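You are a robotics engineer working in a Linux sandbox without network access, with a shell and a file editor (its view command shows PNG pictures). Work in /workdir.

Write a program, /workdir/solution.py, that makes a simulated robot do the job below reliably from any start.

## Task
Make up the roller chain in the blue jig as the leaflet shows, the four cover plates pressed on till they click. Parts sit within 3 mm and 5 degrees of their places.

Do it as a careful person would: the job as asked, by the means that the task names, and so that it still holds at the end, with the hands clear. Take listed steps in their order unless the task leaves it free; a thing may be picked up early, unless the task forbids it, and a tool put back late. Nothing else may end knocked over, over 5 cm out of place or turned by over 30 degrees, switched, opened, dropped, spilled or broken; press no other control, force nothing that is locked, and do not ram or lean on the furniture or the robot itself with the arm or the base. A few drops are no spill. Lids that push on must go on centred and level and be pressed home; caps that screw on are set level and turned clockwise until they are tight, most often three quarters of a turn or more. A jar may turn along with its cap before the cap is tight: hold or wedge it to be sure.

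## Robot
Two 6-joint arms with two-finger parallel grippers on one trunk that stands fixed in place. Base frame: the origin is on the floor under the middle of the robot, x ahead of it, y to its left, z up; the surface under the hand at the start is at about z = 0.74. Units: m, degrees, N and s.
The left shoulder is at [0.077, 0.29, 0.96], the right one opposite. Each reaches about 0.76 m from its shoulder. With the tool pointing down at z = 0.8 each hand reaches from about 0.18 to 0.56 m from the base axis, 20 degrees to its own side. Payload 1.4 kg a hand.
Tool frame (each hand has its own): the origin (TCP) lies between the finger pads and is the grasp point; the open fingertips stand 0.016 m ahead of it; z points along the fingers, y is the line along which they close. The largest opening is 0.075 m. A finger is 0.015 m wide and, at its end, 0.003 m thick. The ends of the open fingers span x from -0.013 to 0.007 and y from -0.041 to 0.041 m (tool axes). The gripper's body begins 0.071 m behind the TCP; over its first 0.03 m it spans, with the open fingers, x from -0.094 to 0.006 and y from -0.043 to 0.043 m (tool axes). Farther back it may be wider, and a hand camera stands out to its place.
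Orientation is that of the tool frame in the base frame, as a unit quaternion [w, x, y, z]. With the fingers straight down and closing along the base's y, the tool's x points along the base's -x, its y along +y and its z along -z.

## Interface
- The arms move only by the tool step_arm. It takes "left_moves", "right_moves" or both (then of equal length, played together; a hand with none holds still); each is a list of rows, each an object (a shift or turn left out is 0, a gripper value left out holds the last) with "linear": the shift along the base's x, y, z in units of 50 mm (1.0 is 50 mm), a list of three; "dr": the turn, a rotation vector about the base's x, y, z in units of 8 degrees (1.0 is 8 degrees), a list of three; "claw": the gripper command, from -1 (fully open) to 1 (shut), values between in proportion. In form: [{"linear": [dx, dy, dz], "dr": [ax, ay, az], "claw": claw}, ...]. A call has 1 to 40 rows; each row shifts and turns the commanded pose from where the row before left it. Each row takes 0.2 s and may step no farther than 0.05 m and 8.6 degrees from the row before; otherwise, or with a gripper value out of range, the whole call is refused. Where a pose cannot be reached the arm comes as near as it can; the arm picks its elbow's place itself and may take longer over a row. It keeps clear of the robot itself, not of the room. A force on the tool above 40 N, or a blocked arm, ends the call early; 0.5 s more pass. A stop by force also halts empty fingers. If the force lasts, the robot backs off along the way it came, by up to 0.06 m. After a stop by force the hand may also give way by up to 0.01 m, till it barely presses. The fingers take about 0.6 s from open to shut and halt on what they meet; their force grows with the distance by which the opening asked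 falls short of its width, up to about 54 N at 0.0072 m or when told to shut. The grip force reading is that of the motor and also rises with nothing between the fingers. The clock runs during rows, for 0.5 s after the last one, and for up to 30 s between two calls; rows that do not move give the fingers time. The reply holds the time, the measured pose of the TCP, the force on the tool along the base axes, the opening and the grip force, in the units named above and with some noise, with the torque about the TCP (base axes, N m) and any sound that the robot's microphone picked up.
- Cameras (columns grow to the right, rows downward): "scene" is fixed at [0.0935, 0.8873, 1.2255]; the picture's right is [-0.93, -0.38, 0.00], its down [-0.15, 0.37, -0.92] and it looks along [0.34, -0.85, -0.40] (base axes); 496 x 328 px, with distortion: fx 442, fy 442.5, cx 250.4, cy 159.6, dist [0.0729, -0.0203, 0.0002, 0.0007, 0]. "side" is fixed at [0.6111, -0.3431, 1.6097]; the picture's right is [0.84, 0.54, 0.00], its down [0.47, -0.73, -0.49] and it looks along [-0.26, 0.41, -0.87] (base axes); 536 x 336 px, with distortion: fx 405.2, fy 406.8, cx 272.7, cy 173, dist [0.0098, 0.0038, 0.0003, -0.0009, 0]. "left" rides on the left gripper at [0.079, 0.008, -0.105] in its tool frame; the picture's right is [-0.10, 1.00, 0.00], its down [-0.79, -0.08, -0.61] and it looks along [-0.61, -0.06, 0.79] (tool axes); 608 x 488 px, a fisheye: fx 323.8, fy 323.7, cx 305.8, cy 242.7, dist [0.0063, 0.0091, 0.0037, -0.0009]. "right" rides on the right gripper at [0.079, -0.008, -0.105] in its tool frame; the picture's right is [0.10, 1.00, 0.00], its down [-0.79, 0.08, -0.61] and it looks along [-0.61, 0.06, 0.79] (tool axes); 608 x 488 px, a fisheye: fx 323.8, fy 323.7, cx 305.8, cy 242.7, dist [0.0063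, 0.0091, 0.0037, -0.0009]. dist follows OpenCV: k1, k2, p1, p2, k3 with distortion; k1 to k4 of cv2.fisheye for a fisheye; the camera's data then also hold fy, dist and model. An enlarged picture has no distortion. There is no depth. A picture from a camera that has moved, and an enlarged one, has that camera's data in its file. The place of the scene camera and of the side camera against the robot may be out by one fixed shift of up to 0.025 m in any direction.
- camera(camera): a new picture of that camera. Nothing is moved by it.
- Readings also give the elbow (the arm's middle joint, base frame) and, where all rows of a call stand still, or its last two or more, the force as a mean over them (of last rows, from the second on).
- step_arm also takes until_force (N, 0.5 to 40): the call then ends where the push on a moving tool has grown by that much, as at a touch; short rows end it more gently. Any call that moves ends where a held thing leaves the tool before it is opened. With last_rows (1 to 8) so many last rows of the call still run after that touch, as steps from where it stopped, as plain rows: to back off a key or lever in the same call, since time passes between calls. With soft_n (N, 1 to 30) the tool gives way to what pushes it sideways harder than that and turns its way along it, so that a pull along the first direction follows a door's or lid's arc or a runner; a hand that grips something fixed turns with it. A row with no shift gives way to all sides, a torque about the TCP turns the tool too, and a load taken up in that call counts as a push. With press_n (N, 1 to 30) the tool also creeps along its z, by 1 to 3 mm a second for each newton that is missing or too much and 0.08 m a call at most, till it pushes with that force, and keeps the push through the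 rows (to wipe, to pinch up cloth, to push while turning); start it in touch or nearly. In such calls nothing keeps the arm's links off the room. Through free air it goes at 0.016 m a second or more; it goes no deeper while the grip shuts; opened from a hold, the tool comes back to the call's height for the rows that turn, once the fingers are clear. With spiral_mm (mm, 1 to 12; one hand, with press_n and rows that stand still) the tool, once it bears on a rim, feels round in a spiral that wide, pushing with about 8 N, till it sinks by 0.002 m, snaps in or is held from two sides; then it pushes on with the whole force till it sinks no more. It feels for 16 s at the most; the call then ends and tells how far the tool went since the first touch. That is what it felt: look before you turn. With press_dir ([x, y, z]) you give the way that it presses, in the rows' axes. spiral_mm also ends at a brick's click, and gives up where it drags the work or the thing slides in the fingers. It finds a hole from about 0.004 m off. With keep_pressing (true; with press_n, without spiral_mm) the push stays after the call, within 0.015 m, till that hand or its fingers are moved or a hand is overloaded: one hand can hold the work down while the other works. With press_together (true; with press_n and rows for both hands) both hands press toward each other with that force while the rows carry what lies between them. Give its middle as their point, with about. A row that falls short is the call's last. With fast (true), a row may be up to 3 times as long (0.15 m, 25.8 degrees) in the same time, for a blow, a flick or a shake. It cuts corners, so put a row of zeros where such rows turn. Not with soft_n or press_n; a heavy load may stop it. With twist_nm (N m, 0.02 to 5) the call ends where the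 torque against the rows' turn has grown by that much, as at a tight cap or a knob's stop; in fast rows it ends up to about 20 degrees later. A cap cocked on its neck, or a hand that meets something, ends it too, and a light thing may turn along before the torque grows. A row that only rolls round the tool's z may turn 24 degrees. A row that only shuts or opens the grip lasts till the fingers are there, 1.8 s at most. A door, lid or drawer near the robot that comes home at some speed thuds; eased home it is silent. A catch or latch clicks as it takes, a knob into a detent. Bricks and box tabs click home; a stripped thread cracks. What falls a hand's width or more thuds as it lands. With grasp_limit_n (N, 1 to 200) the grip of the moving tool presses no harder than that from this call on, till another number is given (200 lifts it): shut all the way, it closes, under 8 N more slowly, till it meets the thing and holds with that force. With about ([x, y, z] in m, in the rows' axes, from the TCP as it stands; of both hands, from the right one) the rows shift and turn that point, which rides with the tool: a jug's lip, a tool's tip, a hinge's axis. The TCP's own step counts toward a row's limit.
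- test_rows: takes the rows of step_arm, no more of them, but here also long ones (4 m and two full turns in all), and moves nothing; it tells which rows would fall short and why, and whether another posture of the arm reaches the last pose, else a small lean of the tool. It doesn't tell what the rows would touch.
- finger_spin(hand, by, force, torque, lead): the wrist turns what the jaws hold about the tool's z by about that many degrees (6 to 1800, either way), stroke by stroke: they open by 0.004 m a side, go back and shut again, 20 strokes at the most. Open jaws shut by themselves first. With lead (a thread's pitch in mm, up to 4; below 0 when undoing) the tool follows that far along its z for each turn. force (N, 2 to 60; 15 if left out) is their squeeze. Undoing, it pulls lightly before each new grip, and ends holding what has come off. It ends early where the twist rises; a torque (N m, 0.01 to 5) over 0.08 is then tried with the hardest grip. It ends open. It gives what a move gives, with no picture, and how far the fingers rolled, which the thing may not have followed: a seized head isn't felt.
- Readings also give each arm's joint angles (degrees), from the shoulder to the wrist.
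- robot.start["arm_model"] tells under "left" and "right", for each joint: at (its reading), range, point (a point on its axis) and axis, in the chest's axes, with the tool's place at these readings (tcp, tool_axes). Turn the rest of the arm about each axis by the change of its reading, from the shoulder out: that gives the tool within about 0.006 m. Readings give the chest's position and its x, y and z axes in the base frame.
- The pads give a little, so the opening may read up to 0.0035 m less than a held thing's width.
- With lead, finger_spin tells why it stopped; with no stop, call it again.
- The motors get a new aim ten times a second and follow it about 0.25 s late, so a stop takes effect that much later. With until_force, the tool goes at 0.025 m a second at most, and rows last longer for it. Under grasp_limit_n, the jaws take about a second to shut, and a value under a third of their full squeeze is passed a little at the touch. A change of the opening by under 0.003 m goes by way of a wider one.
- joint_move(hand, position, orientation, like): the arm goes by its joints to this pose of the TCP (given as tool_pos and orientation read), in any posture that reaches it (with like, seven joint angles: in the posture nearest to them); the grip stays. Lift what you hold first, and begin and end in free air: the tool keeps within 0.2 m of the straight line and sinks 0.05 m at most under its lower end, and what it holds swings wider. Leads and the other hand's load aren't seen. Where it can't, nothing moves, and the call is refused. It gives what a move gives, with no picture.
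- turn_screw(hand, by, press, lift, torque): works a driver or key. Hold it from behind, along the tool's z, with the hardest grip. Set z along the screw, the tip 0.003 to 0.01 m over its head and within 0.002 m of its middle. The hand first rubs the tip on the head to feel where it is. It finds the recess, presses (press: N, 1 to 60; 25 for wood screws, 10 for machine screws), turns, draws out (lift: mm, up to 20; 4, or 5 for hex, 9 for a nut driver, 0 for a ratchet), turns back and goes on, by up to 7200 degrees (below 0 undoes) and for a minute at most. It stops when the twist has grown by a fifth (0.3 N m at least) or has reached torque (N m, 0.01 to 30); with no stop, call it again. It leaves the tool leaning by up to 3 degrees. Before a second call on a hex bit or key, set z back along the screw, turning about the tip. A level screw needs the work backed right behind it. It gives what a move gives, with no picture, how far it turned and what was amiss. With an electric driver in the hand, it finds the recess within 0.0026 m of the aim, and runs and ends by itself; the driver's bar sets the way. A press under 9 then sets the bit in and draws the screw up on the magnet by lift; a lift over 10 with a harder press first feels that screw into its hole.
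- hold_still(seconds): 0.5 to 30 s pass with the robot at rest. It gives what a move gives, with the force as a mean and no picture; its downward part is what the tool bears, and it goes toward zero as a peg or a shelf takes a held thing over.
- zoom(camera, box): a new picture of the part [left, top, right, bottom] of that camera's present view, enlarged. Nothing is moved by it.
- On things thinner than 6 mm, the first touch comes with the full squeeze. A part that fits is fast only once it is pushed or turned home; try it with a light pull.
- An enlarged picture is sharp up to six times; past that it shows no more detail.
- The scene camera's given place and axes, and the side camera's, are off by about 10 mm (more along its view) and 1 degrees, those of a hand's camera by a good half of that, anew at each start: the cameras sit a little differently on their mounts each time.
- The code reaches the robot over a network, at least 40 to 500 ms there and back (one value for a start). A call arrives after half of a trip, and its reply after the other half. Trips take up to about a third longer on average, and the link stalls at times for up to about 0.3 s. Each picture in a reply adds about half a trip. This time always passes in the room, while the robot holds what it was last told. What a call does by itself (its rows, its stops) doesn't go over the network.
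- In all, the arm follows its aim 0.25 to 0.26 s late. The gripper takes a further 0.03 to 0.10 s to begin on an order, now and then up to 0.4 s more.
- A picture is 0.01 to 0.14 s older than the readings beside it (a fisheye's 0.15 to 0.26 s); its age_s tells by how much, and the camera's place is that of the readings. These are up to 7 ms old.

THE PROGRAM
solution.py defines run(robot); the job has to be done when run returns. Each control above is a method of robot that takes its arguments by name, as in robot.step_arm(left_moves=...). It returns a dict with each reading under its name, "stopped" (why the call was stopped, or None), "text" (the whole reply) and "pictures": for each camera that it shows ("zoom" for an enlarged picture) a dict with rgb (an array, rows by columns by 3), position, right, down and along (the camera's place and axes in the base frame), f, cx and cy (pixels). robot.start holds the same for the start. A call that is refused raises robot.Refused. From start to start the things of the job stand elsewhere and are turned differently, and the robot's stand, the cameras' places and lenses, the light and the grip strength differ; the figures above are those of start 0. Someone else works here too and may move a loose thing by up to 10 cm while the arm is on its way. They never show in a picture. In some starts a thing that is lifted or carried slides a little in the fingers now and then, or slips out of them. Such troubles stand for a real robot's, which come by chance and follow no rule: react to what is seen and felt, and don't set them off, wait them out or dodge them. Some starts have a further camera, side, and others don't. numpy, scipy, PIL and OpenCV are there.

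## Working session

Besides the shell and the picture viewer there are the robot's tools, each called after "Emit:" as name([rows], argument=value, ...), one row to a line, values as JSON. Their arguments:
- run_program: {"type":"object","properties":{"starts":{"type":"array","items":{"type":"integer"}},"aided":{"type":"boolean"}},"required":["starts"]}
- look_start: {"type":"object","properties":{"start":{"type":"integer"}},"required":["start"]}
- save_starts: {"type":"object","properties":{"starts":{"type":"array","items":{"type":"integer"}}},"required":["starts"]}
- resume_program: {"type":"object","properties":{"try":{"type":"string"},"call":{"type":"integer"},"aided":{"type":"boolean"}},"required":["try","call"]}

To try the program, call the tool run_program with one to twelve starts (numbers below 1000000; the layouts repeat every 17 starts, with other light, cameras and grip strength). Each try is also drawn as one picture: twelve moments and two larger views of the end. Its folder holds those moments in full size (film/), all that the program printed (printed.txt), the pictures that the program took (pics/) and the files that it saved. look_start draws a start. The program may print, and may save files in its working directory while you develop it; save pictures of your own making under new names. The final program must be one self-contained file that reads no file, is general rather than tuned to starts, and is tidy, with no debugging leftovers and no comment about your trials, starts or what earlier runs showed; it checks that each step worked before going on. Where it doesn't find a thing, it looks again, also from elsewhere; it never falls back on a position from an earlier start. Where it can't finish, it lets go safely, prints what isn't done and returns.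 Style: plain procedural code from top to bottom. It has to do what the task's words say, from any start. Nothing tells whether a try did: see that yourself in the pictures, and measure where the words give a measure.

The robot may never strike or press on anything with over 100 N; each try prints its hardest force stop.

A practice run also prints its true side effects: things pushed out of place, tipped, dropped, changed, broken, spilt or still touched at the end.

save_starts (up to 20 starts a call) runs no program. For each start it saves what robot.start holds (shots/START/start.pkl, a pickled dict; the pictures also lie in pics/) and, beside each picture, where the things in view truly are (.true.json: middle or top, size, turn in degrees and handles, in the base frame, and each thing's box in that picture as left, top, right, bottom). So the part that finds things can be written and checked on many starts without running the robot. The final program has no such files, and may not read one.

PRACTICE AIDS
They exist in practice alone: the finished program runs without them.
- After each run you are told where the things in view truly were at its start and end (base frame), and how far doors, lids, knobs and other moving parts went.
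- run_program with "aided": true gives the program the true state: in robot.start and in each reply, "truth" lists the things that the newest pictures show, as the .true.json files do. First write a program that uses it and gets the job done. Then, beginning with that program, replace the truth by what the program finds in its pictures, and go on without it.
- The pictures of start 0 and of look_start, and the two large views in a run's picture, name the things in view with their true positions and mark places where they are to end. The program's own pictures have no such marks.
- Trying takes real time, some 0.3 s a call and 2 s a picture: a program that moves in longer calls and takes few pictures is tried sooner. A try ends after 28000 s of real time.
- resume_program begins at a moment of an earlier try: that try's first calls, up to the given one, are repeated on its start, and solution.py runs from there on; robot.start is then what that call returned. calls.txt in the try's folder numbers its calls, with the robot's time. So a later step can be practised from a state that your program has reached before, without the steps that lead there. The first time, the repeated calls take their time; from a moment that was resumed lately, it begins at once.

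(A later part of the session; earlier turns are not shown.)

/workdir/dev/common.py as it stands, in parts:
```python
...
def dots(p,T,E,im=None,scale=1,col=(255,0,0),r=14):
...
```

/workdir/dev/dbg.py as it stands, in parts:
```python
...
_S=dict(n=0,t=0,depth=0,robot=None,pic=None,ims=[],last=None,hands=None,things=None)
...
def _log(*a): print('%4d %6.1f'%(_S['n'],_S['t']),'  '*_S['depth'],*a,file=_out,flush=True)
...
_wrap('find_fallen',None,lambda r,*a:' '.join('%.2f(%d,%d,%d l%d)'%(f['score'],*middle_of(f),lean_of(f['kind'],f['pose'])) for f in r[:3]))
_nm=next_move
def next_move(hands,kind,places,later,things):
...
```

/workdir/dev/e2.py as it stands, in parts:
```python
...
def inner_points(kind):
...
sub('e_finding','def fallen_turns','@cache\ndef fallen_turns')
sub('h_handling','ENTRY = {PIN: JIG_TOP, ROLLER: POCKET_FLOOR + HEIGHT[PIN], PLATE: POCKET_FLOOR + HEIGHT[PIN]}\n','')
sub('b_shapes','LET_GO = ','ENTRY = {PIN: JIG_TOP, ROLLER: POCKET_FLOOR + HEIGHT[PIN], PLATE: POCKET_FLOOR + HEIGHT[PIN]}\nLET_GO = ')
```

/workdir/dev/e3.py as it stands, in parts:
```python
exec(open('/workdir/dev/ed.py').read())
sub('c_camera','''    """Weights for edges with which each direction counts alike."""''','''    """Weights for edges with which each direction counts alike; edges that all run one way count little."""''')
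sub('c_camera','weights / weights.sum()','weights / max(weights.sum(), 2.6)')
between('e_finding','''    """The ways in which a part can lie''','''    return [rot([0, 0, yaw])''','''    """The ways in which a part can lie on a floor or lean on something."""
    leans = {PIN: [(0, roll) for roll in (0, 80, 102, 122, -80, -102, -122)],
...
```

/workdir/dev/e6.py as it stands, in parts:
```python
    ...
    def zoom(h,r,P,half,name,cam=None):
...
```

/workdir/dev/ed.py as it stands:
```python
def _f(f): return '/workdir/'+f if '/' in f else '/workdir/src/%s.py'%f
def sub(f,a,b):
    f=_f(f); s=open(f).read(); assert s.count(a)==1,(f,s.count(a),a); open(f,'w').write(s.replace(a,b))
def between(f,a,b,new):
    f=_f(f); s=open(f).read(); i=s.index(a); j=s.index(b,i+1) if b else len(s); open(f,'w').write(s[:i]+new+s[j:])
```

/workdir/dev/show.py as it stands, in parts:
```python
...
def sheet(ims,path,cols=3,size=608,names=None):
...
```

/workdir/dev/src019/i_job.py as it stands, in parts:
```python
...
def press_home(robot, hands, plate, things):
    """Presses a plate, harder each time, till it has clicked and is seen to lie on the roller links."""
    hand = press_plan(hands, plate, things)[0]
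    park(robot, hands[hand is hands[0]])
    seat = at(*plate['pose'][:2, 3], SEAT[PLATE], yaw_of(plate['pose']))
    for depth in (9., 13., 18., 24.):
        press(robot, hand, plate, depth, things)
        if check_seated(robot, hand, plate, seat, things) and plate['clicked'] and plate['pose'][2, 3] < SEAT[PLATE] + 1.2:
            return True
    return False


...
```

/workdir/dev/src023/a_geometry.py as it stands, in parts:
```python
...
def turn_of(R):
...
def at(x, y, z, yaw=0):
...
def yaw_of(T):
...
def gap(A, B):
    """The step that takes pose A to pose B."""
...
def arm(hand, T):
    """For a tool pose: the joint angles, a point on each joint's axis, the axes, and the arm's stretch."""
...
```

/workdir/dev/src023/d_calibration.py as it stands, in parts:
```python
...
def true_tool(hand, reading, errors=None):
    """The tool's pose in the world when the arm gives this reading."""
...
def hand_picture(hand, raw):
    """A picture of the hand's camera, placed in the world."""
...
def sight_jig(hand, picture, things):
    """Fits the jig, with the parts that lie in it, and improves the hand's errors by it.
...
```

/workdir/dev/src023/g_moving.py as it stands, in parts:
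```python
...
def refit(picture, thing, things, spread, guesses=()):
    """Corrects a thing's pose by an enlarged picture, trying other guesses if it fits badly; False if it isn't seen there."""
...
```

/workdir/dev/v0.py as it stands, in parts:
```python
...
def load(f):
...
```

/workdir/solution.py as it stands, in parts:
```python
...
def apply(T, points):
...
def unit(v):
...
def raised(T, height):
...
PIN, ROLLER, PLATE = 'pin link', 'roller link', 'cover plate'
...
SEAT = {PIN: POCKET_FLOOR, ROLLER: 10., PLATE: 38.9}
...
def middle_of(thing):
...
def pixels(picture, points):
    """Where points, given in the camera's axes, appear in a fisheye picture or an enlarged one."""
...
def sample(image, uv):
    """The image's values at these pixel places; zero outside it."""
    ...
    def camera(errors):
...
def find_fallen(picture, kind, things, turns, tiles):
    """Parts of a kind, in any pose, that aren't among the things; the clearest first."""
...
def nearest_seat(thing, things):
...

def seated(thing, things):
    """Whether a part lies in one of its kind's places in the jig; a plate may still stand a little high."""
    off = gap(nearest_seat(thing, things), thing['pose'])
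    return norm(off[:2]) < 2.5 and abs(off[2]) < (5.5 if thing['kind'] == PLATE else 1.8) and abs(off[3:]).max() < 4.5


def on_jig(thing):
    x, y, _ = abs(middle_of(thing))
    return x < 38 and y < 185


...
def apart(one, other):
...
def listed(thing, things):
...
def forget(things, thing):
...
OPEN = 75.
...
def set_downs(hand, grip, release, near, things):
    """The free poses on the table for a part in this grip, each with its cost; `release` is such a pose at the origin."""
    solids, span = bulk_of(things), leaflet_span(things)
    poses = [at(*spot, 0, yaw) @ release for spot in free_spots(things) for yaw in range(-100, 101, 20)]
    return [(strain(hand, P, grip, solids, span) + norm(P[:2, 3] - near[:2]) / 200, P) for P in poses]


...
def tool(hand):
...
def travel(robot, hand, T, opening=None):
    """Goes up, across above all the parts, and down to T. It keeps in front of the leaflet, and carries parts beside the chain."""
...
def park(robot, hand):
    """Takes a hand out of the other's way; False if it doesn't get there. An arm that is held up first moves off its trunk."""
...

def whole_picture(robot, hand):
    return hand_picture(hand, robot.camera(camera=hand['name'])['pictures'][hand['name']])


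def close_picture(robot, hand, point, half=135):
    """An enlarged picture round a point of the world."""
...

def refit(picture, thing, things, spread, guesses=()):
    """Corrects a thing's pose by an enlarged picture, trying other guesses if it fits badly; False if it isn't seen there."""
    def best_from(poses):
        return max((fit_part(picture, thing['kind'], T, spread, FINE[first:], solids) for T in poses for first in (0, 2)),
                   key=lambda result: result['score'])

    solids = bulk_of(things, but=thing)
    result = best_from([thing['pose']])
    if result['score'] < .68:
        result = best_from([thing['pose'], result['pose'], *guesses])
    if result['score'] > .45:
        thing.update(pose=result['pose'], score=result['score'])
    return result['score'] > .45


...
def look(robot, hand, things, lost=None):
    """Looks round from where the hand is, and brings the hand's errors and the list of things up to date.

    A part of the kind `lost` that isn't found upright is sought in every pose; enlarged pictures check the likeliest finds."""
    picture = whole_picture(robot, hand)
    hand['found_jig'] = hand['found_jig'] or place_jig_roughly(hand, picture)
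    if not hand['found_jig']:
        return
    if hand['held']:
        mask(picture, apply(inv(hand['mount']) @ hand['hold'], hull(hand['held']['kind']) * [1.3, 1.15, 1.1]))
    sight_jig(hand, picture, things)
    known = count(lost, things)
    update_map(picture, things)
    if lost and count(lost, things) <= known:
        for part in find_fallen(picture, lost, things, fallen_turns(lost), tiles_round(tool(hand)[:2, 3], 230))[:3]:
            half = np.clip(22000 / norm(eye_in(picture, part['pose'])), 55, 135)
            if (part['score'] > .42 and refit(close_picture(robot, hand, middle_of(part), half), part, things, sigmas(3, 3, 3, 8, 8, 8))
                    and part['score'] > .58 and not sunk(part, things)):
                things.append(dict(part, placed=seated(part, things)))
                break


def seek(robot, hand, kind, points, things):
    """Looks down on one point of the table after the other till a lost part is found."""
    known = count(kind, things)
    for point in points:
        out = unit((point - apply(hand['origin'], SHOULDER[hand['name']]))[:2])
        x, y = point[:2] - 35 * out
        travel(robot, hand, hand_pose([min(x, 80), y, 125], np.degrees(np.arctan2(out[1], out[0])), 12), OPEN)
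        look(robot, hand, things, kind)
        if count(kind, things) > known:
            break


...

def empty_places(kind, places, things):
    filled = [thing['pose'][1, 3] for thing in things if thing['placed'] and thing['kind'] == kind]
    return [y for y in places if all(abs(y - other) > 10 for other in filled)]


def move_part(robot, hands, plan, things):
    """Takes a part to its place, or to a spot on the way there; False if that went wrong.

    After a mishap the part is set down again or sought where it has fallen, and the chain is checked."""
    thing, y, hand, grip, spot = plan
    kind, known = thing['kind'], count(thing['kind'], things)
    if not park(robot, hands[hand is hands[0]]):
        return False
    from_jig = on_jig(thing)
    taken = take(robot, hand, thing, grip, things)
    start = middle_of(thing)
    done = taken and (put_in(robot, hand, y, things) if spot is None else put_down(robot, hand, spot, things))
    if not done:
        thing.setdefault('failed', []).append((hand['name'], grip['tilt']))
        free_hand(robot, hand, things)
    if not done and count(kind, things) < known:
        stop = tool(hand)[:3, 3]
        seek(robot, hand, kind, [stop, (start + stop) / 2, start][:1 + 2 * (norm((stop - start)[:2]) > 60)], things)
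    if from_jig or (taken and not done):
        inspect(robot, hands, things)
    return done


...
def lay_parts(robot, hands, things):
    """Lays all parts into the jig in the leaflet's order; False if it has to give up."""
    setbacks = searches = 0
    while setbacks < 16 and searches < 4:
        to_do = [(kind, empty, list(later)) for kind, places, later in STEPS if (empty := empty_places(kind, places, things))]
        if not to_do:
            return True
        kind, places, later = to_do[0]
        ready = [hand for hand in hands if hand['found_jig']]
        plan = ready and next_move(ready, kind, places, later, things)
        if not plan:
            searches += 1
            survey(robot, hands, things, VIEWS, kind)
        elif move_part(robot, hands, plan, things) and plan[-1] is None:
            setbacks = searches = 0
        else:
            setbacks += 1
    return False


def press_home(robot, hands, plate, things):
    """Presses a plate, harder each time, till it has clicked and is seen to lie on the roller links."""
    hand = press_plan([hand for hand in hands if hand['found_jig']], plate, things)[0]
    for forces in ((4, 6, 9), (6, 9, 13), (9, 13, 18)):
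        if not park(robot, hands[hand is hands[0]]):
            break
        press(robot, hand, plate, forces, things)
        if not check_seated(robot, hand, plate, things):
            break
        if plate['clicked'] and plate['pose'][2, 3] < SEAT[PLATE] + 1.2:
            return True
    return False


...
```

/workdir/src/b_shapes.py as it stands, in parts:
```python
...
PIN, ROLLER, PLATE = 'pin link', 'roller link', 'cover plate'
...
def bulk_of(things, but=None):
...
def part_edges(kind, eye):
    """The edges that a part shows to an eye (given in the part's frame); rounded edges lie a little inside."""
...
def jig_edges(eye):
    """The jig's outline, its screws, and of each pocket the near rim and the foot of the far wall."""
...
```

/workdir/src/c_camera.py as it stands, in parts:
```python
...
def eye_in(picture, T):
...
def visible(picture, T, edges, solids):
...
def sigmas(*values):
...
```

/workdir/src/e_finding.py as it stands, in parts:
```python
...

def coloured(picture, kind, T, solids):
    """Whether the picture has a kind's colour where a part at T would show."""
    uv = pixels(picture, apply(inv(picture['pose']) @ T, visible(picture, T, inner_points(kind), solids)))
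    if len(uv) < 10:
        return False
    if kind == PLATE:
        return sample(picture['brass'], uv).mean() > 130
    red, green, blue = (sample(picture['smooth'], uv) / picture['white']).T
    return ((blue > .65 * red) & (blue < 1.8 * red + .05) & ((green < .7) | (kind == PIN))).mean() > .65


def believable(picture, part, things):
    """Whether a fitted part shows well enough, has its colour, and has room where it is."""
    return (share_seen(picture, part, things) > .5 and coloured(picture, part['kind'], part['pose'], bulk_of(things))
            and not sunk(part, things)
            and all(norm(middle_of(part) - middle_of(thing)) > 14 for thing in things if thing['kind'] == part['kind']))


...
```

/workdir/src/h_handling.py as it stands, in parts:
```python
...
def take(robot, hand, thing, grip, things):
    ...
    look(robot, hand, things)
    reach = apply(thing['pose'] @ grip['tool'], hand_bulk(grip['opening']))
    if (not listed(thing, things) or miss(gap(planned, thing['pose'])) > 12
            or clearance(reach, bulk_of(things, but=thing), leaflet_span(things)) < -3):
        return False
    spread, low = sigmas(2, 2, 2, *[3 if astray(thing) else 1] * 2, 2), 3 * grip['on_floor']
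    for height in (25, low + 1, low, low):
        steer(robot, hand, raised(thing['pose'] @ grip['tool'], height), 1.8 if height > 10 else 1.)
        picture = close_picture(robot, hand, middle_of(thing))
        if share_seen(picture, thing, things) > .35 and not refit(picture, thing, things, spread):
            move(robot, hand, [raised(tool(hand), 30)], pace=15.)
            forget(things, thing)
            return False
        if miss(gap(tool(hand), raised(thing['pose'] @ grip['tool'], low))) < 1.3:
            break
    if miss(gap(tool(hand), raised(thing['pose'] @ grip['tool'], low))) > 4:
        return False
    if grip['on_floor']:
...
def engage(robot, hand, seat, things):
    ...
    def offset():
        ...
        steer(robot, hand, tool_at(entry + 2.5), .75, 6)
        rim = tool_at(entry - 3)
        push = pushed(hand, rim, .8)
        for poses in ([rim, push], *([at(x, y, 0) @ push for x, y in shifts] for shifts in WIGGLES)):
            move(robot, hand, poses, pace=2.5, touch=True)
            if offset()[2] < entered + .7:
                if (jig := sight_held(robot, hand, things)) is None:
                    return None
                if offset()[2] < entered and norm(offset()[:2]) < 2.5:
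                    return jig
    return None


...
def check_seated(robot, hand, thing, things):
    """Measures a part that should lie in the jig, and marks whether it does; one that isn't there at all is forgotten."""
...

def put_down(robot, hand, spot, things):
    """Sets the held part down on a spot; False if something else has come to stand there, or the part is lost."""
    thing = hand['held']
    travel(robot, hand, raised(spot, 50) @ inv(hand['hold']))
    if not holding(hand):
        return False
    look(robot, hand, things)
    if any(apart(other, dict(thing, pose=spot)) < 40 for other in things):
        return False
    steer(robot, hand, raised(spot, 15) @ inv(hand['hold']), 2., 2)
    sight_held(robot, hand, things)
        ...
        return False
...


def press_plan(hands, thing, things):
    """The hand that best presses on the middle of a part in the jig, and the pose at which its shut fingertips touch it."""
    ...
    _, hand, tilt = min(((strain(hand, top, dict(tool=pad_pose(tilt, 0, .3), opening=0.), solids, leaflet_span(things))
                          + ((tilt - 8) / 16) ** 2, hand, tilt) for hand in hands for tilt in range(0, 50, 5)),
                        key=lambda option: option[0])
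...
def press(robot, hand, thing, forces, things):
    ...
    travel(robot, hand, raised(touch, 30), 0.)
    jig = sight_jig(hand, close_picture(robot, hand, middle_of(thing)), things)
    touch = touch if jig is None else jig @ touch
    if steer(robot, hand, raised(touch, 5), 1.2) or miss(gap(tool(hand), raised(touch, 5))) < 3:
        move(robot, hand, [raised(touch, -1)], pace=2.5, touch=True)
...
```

View /workdir/dev/a.jpg

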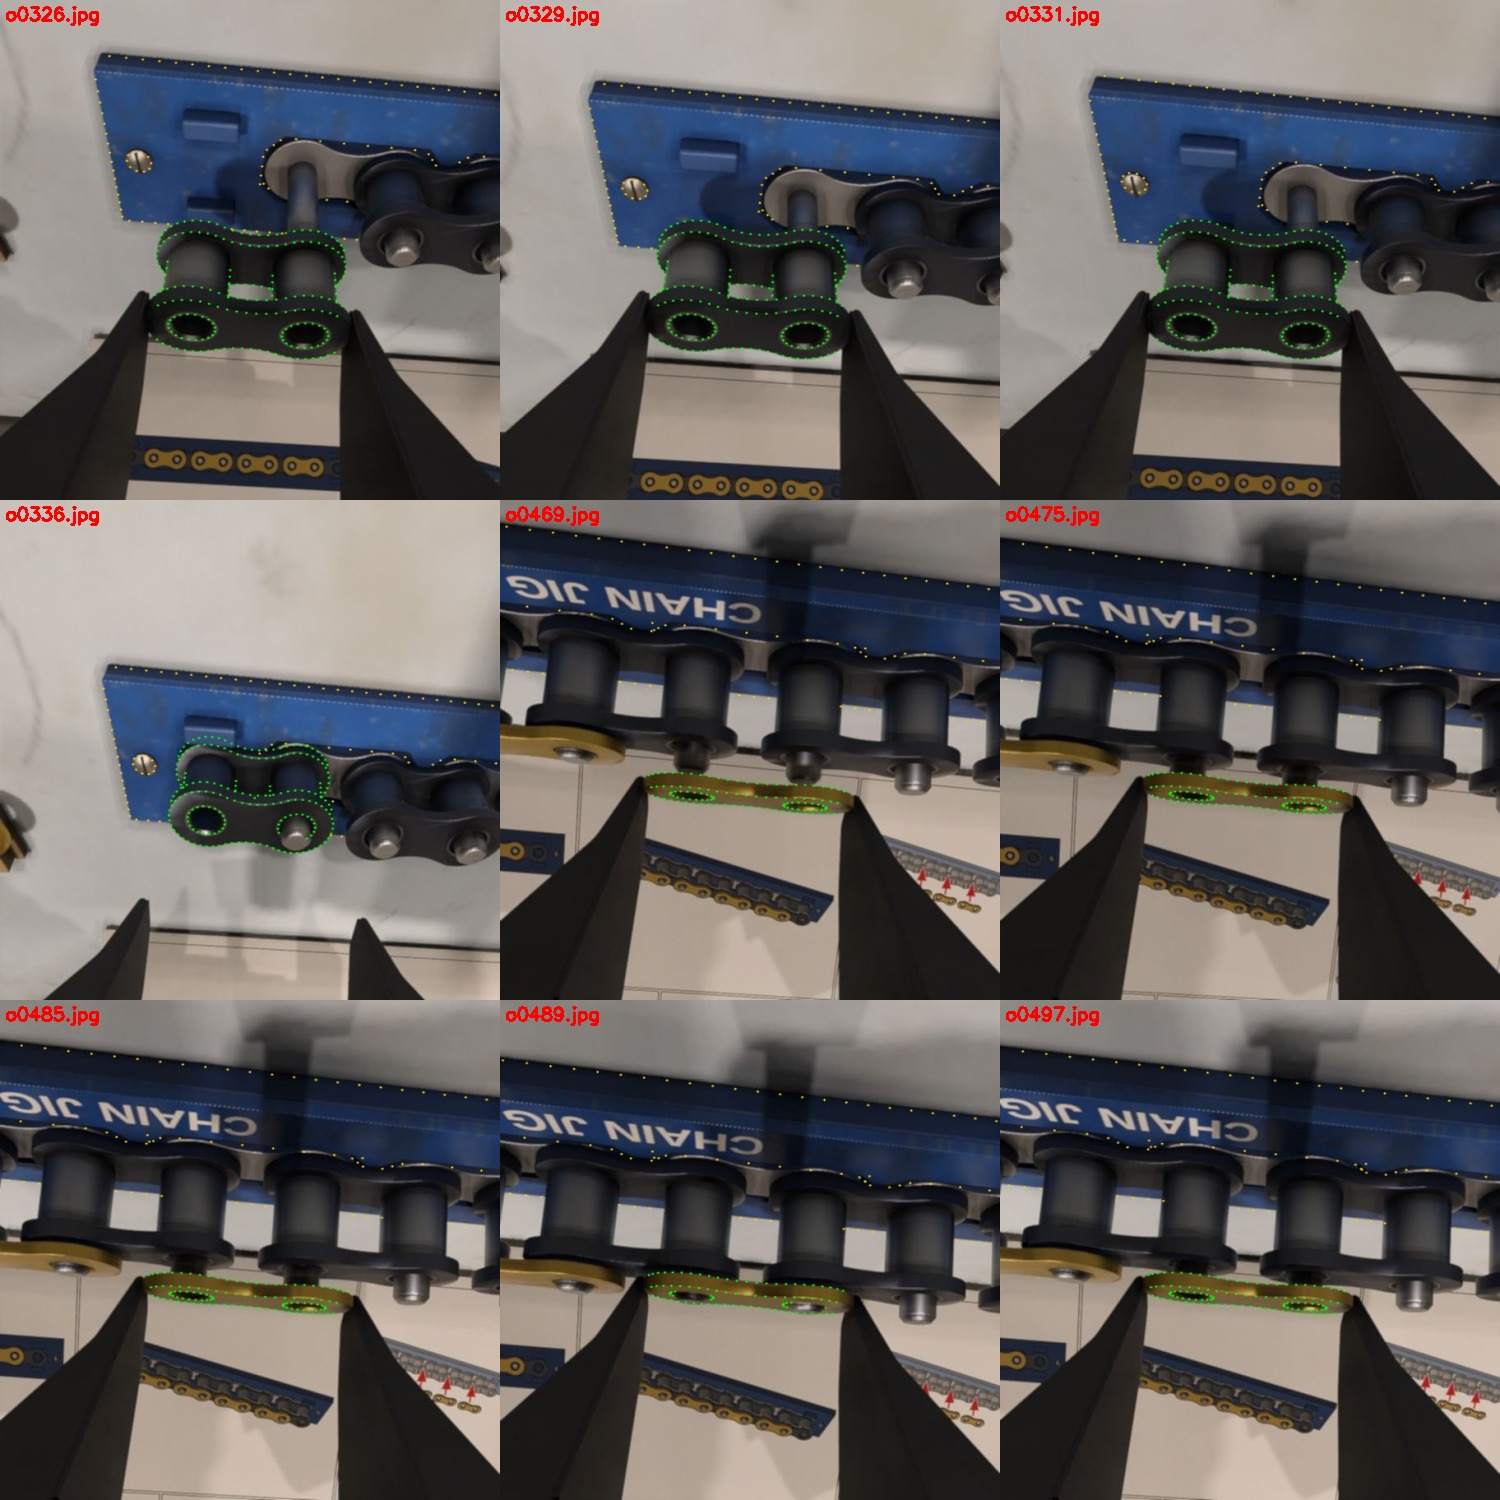

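```bash
cd /workdir && cat >> dev/common.py <<'E'

def rawpic(run,n):
    import os
    d='/workdir/runs/'+run
    calls=[int(l.split()[0]) for l in open(d+'/calls.txt') if len(l.split())>3 and l.split()[3] in('zoom','camera')]
    pics=sorted((f for f in glob.glob(d+'/pics/*.png') if not os.path.basename(f).startswith('000')),key=lambda f:int(os.path.basename(f).split('_')[0]))
    f=dict(zip(calls,pics))[n]; raw={k:np.array(v) if isinstance(v,list) else v for k,v in json.load(open(f[:-3]+'json')).items()}
    return dict(raw,rgb=np.ascontiguousarray(cv2.imread(f)[...,::-1]))
def state(run,n):
    sn=max(s for s in (int(f[-8:-4]) for f in glob.glob('/workdir/runs/'+run+'/state*.pkl')) if s<=n)
    s=pickle.load(open('/workdir/runs/'+run+'/state%04d.pkl'%sn,'rb')); return s['hands'],s['things']
def P(T): return '(%.1f %.1f %.1f|%.1f %.1f %.1f)'%(*T[:3,3],*turn_of(at(0,0,0,-yaw_of(T))@T)[:2],yaw_of(T))
E
awk '$1>=312 && $1<=346' runs/023_start1/log.txt | grep -e sight_jig | cut -c1-150; cat > dev/t1.py <<'E'
exec(open('/workdir/dev/common.py').read())
hands,things=state('023_start1',336); h=hands[1]; h['width']=64.
th=[t for t in things if t['kind']==ROLLER and not t['placed']][0]; th['pose']=at(0,-128,10)
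_fit=fit
def fit(*a,**k):
    r=_fit(*a,**k); print('  ',r['step'],'%.2f'%r['score'],r['count']); return r
p=hand_picture(h,rawpic('023_start1',336)); J=sight_jig(h,p,things); print(P(J))
fit=_fit
im=dots(p,J,visible(p,J,jig_edges(eye_in(p,J)),bulk_of(things)),scale=2,col=(255,200,0))
for t in things:
    if t['placed']: print(P(t['pose'])); dots(p,J@t['pose'],visible(p,J@t['pose'],part_edges(t['kind'],eye_in(p,J@t['pose'])),bulk_of(things,but=t)),im,scale=2)
p['pose']=inv(J)@p['pose']; refit(p,th,things,sigmas(1.5,1.5,2,3,3,3)); print(P(th['pose']),th['score'])
cv2.imwrite('/workdir/dev/a.jpg',im[200:700,:,::-1])
E
python3 dev/t1.py
```

```text
 314  487.2    <sight_jig (-0.3 1.7 -0.6|-0.1 0.1 0.2) 0.63 0.63 0.63 0.63
   [ 1.70  1.40 -1.09  0.07 -0.01  0.06] 0.79 48
   [ 0.70  0.34 -1.61  0.40  0.04 -0.05] 0.54 343
   [-5.40  0.12  3.39  0.01  0.08 -0.31] 0.26 323
   [-1.87 -0.23  1.70 -0.14  0.39 -0.23] 0.54 338
   [ 0.07  0.11 -1.47  0.53  0.14 -0.44] 0.52 342
   [ 0.06  0.11 -1.46  0.53  0.15 -0.45] 0.52 342
   [ 0.71  0.35 -1.60  0.40  0.05 -0.05] 0.54 343
   [ 4.76  1.22 -2.49 -0.16 -0.34  0.12] 0.29 354
(-0.9 -0.2 0.9|-0.1 0.3 -0.2)
(-0.4 95.7 6.2|0.2 0.4 0.1)
(-0.2 32.7 6.1|0.1 0.4 0.1)
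(-0.2 -31.3 6.2|-0.0 -0.0 180.0)
(-0.2 -96.0 6.4|-0.2 0.4 0.3)
(-0.2 1.2 10.0|0.1 -0.7 179.1)
(1.5 64.1 9.2|-0.1 -0.5 179.5)
(-1.5 -63.3 11.1|0.4 -0.7 -179.8)
(0.0 128.3 9.2|-0.1 0.6 -0.3)
(-0.3 -125.7 9.1|0.2 1.0 0.4) 0.6818328370193919
```

View /workdir/dev/a.jpg

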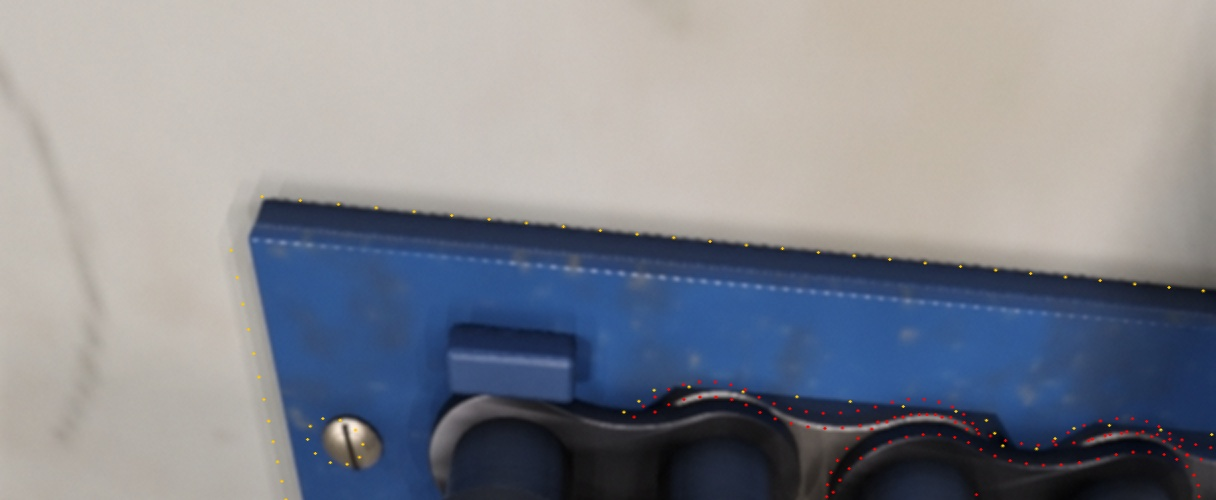

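```bash
cd /workdir && cat > dev/t1.py <<'E'
exec(open('/workdir/dev/common.py').read())
hands,things=state('023_start6',334); h=hands[1]; h['width']=75.
e0=h['errors'].copy(); s0=h['spread'].copy()
for n in (323,334,339):
  best=None
  for dx in (-20,-10,0,10,20):
   for dz in (-20,-10,0,10,20):
    h['errors']=e0.copy(); h['errors'][[10,12]]+=dx,dz; h['spread']=s0.copy()
    p=hand_picture(h,rawpic('023_start6',n)); sc=[]
    _fit=fit
    def fit(*a,**k):
        r=_fit(*a,**k); sc.append(r['score']); return r
    J=sight_jig(h,p,things); fit=_fit
    if J is not None and (best is None or max(sc[-7:])>best[0]): best=max(sc[-7:]),inv(J)@p['pose']@inv(h['mount'])
    if n!=334: break
  if best: print(n,best[0],gap(true_tool(h,p['reading'],e0),best[1]),arm('right',p['reading'])[0],arm('right',p['reading'])[3])
E
python3 dev/t1.py
```

```text
323 0.6883291433574411 [ 3.82  0.08 -8.24  0.30 -1.03  0.48] [ 14.40  16.11 111.38  38.10  -2.45  -0.06] 340.2751875002968
```

```bash
cd /workdir && cat > dev/t1.py <<'E'
exec(open('/workdir/dev/common.py').read())
hands,things=state('023_start6',334); h=hands[1]; h['width']=75.
print([ (t['kind'][0],P(t['pose'])) for t in things if t['placed']])
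for n in (317,320,323):
    p=hand_picture(h,rawpic('023_start6',n)); sight_jig(h,p,things)
e0=h['errors'].copy(); s0=h['spread'].copy(); ims=[]
for n in (334,339):
    h['errors']=e0.copy();h['spread']=s0.copy()
    p=hand_picture(h,rawpic('023_start6',n)); print(P(true_tool(h,p['reading'])),arm('right',p['reading'])[0])
    im=dots(p,np.eye(4),jig_edges(eye_in(p,np.eye(4))),scale=1,col=(255,200,0))
    J=sight_jig(h,p,things); print(J if J is None else P(J), gap(true_tool(h,p['reading'],e0),true_tool(h,p['reading'])))
    ims.append(im)
sheet(ims,'/workdir/dev/a.jpg',cols=2,size=700)
E
python3 dev/t1.py; sed -n '330,340p' runs/023_start6/calls.txt
```

```text
[('p', '(-0.4 96.3 6.4|0.1 0.3 0.0)'), ('p', '(-0.5 32.8 6.6|-0.2 -0.4 179.7)'), ('p', '(-0.2 -96.3 6.4|0.1 -0.5 179.6)'), ('p', '(-0.5 -31.5 6.7|-0.1 -0.4 179.1)'), ('r', '(-0.4 64.3 10.0|-0.1 0.7 -0.5)'), ('r', '(-0.5 -0.0 10.4|0.1 -0.8 -179.9)'), ('r', '(-0.5 -64.5 10.2|0.0 0.9 0.8)'), ('r', '(-0.8 128.9 10.2|-0.0 -0.7 179.4)'), ('r', '(-0.1 -127.7 9.4|-0.4 -0.7 179.9)')]
(-21.4 -70.4 102.3|0.1 154.5 -0.0) [ 33.30  70.07  25.28  60.11 -16.02  30.89]
None [ 0.00  0.00  0.00  0.00  0.00 -0.00]
(-10.9 -128.8 96.4|-0.0 155.6 0.1) [ 27.28  60.35  45.67  49.40 -13.53  25.18]
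(0.3 -0.3 -0.4|-0.1 -0.0 -0.1) [ 0.03  0.15  0.30  0.02 -0.01  0.02]
330 518.9 s step_arm
331 519.0 s zoom
332 523.8 s step_arm
333 527.8 s step_arm
334 528.0 s zoom
335 531.6 s step_arm
336 531.7 s camera
337 538.8 s zoom
338 541.0 s step_arm
339 541.1 s zoom
340 546.3 s step_arm
```

View /workdir/dev/a.jpg

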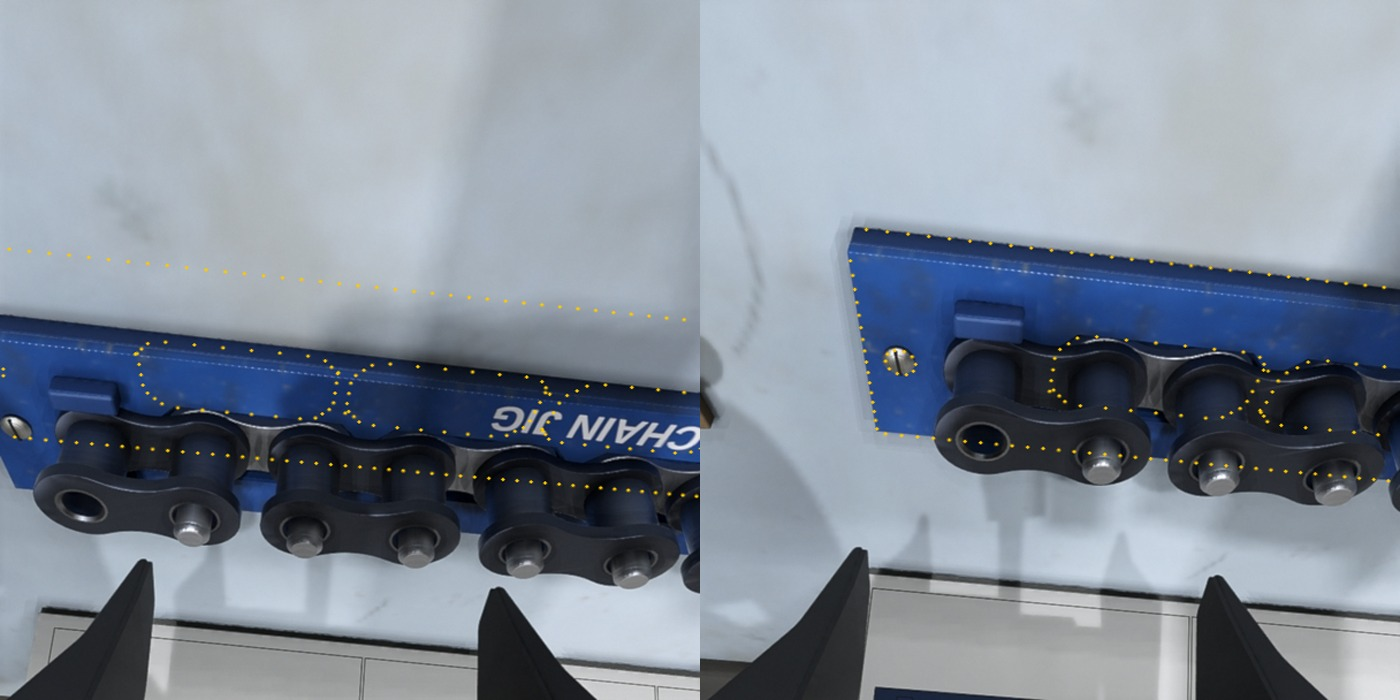

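```bash
cd /workdir && cat > dev/e4.py <<'E'
exec(open('/workdir/dev/ed.py').read())
between('e_finding','def coloured(','def believable','''def coloured(picture, kind, T, solids):
    """Whether the picture has a kind's colour where a part at T would show."""
    uv = pixels(picture, apply(inv(picture['pose']) @ T, visible(picture, T, inner_points(kind), solids)))
    if len(uv) < 10:
        return False
    red, green, blue = (sample(picture['smooth'], uv) / picture['white']).T
    grey = (blue > .65 * red) & (blue < 1.8 * red + .05)
    return {PIN: grey, ROLLER: grey & (green < .7), PLATE: red > 1.1 * blue}[kind].mean() > .65


''')
between('e_finding','def seated(','def on_jig','''def note_seating(picture, thing, things):
    """Marks whether a part that was measured in a picture lies in one of its places; a plate may still stand a little high.

    A picture tells least about depth, so the part is first slid along the line of sight to where it suits that place best."""
    plate, sight = thing['kind'] == PLATE, unit(middle_of(thing) - picture['pose'][:3, 3])
    off, weights = gap(nearest_seat(thing, things), thing['pose']), sight * ([4, 4, 1] if plate else [1, 1, 9])
    slide = -sight * (off[:3] @ weights) / (sight @ weights)
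    x, y, z = off[:3] + slide
    thing['placed'] = norm(slide) < 4.5 and np.hypot(x, y) < 2.5 and abs(z) < (5.5 if plate else 1.5) and abs(off[3:]).max() < 4.5
    if thing['placed']:
        thing['pose'] = at(*thing['pose'][:3, 3] + slide, yaw_of(thing['pose']))


def empty_places(kind, places, things):
    filled = [thing['pose'][1, 3] for thing in things if thing['placed'] and thing['kind'] == kind]
    return [y for y in places if all(abs(y - other) > 10 for other in filled)]


''')
between('i_job','def empty_places','def move_part','')
between('g_moving','def whole_picture','def refit','''def take_picture(robot, hand, point=None, half=135):
    """A picture of the hand's camera: the whole, or an enlarged one round a point. It is taken anew if the arm hadn't come to rest."""
    for _ in range(3):
        if point is None:
            raw = robot.camera(camera=hand['name'])['pictures'][hand['name']]
        else:
            uv = pixels(hand['lens'], apply(inv(tool(hand) @ hand['mount']), point))
            u, v = np.clip(uv, half, np.array(hand['lens']['rgb'].shape[1::-1]) - half).tolist()
            raw = robot.zoom(camera=hand['name'], box=[u - half, v - half, u + half, v + half])['pictures']['zoom']
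        picture = hand_picture(hand, raw)
        if norm(gap(hand['reading'], picture['reading'])[:3]) < .8:
            break
        hand['reading'] = picture['reading']
    return picture


def jig_picture(robot, hand, point, things):
    """An enlarged picture round a point of the jig, and the jig's pose in it; a whole picture helps if the jig isn't recognised."""
    picture = take_picture(robot, hand, point)
    if (jig := sight_jig(hand, picture, things)) is None:
        sight_jig(hand, take_picture(robot, hand), things)
        picture = take_picture(robot, hand, point)
        jig = sight_jig(hand, picture, things)
    return picture, np.eye(4) if jig is None else jig


''')
sub('g_moving',"thing.update(pose=result['pose'], score=result['score'])","thing.update(pose=result['pose'], score=result['even'])")
between('g_moving',"        for part in find_fallen(","def seek(",'''        for part in [part for part in find_fallen(picture, lost, things, tool(hand)[:2, 3]) if part['score'] > .42][:3]:
            close = take_picture(robot, hand, middle_of(part), np.clip(22000 / norm(eye_in(picture, part['pose'])), 55, 135))
            if refit(close, part, things, sigmas(3, 3, 3, 8, 8, 8)) and part['score'] > .55 and believable(close, part, things):
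                note_seating(close, part, things)
                things.append(part)
                break


''')
sub('g_moving','picture = whole_picture(robot, hand)','picture = take_picture(robot, hand)')
between('h_handling','''    picture = close_picture(robot, hand, middle_of(thing))
    jig = sight_jig(hand, picture, things)''','def put_down','''    picture, jig = jig_picture(robot, hand, middle_of(thing), things)
    picture['pose'], thing['placed'] = inv(jig) @ picture['pose'], False
    guesses = [raised(nearest_seat(thing, things), z) for z in (0, 4, 9, 15)]
    if refit(picture, thing, things, sigmas(1.5, 1.5, 2, 3, 3, 3), guesses):
        note_seating(picture, thing, things)
    else:
        forget(things, thing)
    return thing['placed']


def inspect(robot, hands, things):
    """Checks the parts that lie uppermost in the jig; one that has gone is sought nearby."""
    chain = sorted((thing for thing in things if thing['placed']), key=lambda thing: -thing['pose'][1, 3])
    for thing in chain:
        if any(apart(thing, cover) < 40 and SEAT[cover['kind']] > SEAT[thing['kind']] for cover in chain):
            continue
        hand, touch = press_plan(hands, thing, things)
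        if park(robot, hands[hand is hands[0]]):
            travel(robot, hand, raised(touch, 45), OPEN)
            if not check_seated(robot, hand, thing, things) and not listed(thing, things):
                seek(robot, hand, thing['kind'], [middle_of(thing)], things)


''')
sub('h_handling','''    jig = sight_jig(hand, close_picture(robot, hand, middle_of(thing)), things)
    touch = touch if jig is None else jig @ touch
''','''    touch = jig_picture(robot, hand, middle_of(thing), things)[1] @ touch
''')
sub('h_handling','for hand in hands for tilt in range(0, 50, 5)),','''for hand in hands if hand['found_jig']
                         for tilt in range(0, 50, 5)),''')
sub('i_job',"press_plan([hand for hand in hands if hand['found_jig']], plate, things)","press_plan(hands, plate, things)")
sub('i_job',"SEAT[PLATE] + 1.2","SEAT[PLATE] + 1.8")
sub('h_handling','''                if offset()[2] < entered and norm(offset()[:2]) < 2.5:''','''                if (depth := entered - offset()[2]) > 0 and norm(offset()[:2]) < min(2.5 + depth, 5):''')
sub('f_planning','''norm(P[:2, 3] - near[:2]) / 200, P)''','''norm(P[:2, 3] - near[:2]) / 200 + (P[0, 3] < -130), P)''')
s=open('/workdir/src/h_handling.py').read().replace('close_picture','take_picture'); open('/workdir/src/h_handling.py','w').write(s)
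sub('dev/dbg.py',"_nm=next_move","""_tp=take_picture
def take_picture(robot,hand,*a):
    n,r=_S['n'],hand['reading']; p=_tp(robot,hand,*a)
    if _S['n']>n+1: _log('UNSETTLED',gap(r,hand['reading']))
    return p
_nm=next_move""")
E
python3 dev/e4.py; ./build.sh dev/dbg.py dev/drop.py; grep -n "close_picture\|whole_picture\|seated(" solution.py; cd /workdir; W=150 dev/lg.sh 023_start14 8 17| grep -v -e 'check_seated $';  W=150 dev/lg.sh 023_start14 339 380 | grep -v -e 'check_seated'
```

```text
1401:    if check_seated(robot, hand, thing, things):
1405:        return check_seated(robot, hand, thing, things)
1409:def check_seated(robot, hand, thing, things):
1430:            if not check_seated(robot, hand, thing, things) and not listed(thing, things):
1551:        if not check_seated(robot, hand, plate, things):
 10 19.3 <update_map c(-108,-277,16) c(-49,-281,16) p(-148,-110,0) p(56,164,0) p(-77,299,3) p(-160,232,0) r(73,38,0) r(-90,-17,0) r(63,-46,0) r(77,-15
 12 24.5 <update_map c(-108,-277,16) c(-47,-281,15) c(11,-285,14) c(69,-288,14) p(-148,-110,0) p(56,164,0) p(-77,299,3) p(-160,232,0) r(74,36,0) r(-88
 14 28.4 <update_map c(-106,-277,15) c(-47,-281,15) c(11,-285,14) c(69,-288,14) p(-147,-112,2) p(56,164,0) p(-77,299,3) p(-160,232,0) r(74,36,0) r(-88
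 14 28.4 take right pin link (-148.0 -112.7 2.7|0.0 0.2 79.7) tilt 10 width 42
 16 34.8 <update_map c(-106,-277,15) c(-47,-281,15) c(11,-285,14) c(69,-288,14) p(56,164,0) p(-77,299,3) p(-160,232,0) p(-89,-73,1) r(73,38,0) r(-89,-
 16 34.8 <take False width 64.0
 17 40.5 take left pin link (-77.9 299.3 3.4|0.6 0.4 -12.9) tilt 10 width 42
 339 566.8 <sight_held None width 0.0
 339 566.8 <put_in False
 339 566.8 seek cover plate [ 0.1 32.1 5.1 -126.0 10.2 -284.0]
 341 569.6 <update_map c(67,-288,14)
 341 569.6 <find_fallen 0.63(53,47,0 l15)
 342 569.6 <refit True (50.2 46.8 2.2|3.8 -15.8 163.3) 0.48 0.41 0.79 0.79
 342 569.6 inspect 
 353 602.3 take left cover plate (50.2 46.8 2.2|3.8 -15.8 163.3) tilt 25 width 58
 355 606.7 <update_map c(67,-288,14) c~(47,43,2)
 359 613.1 <refit True (47.2 44.0 4.3|4.5 -16.5 163.9) 0.74 0.74
 366 622.4 <take False width 69.0
 367 629.6 take right cover plate (47.2 44.0 4.3|4.5 -16.5 163.9) tilt 25 width 58
 369 634.0 <update_map c(67,-288,14) c~(47,44,4)
 376 645.2 <take False width 74.4
 377 652.2 take left cover plate (47.2 44.0 4.3|4.5 -16.5 163.9) tilt 25 width 58
 379 656.7 <update_map c(67,-288,14) c(61,46,-1)
 379 656.7 <take False width 75.1
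 380 663.8 take right cover plate (67.5 -288.4 14.5|-0.0 -0.0 0.3) tilt 15 width 58
```

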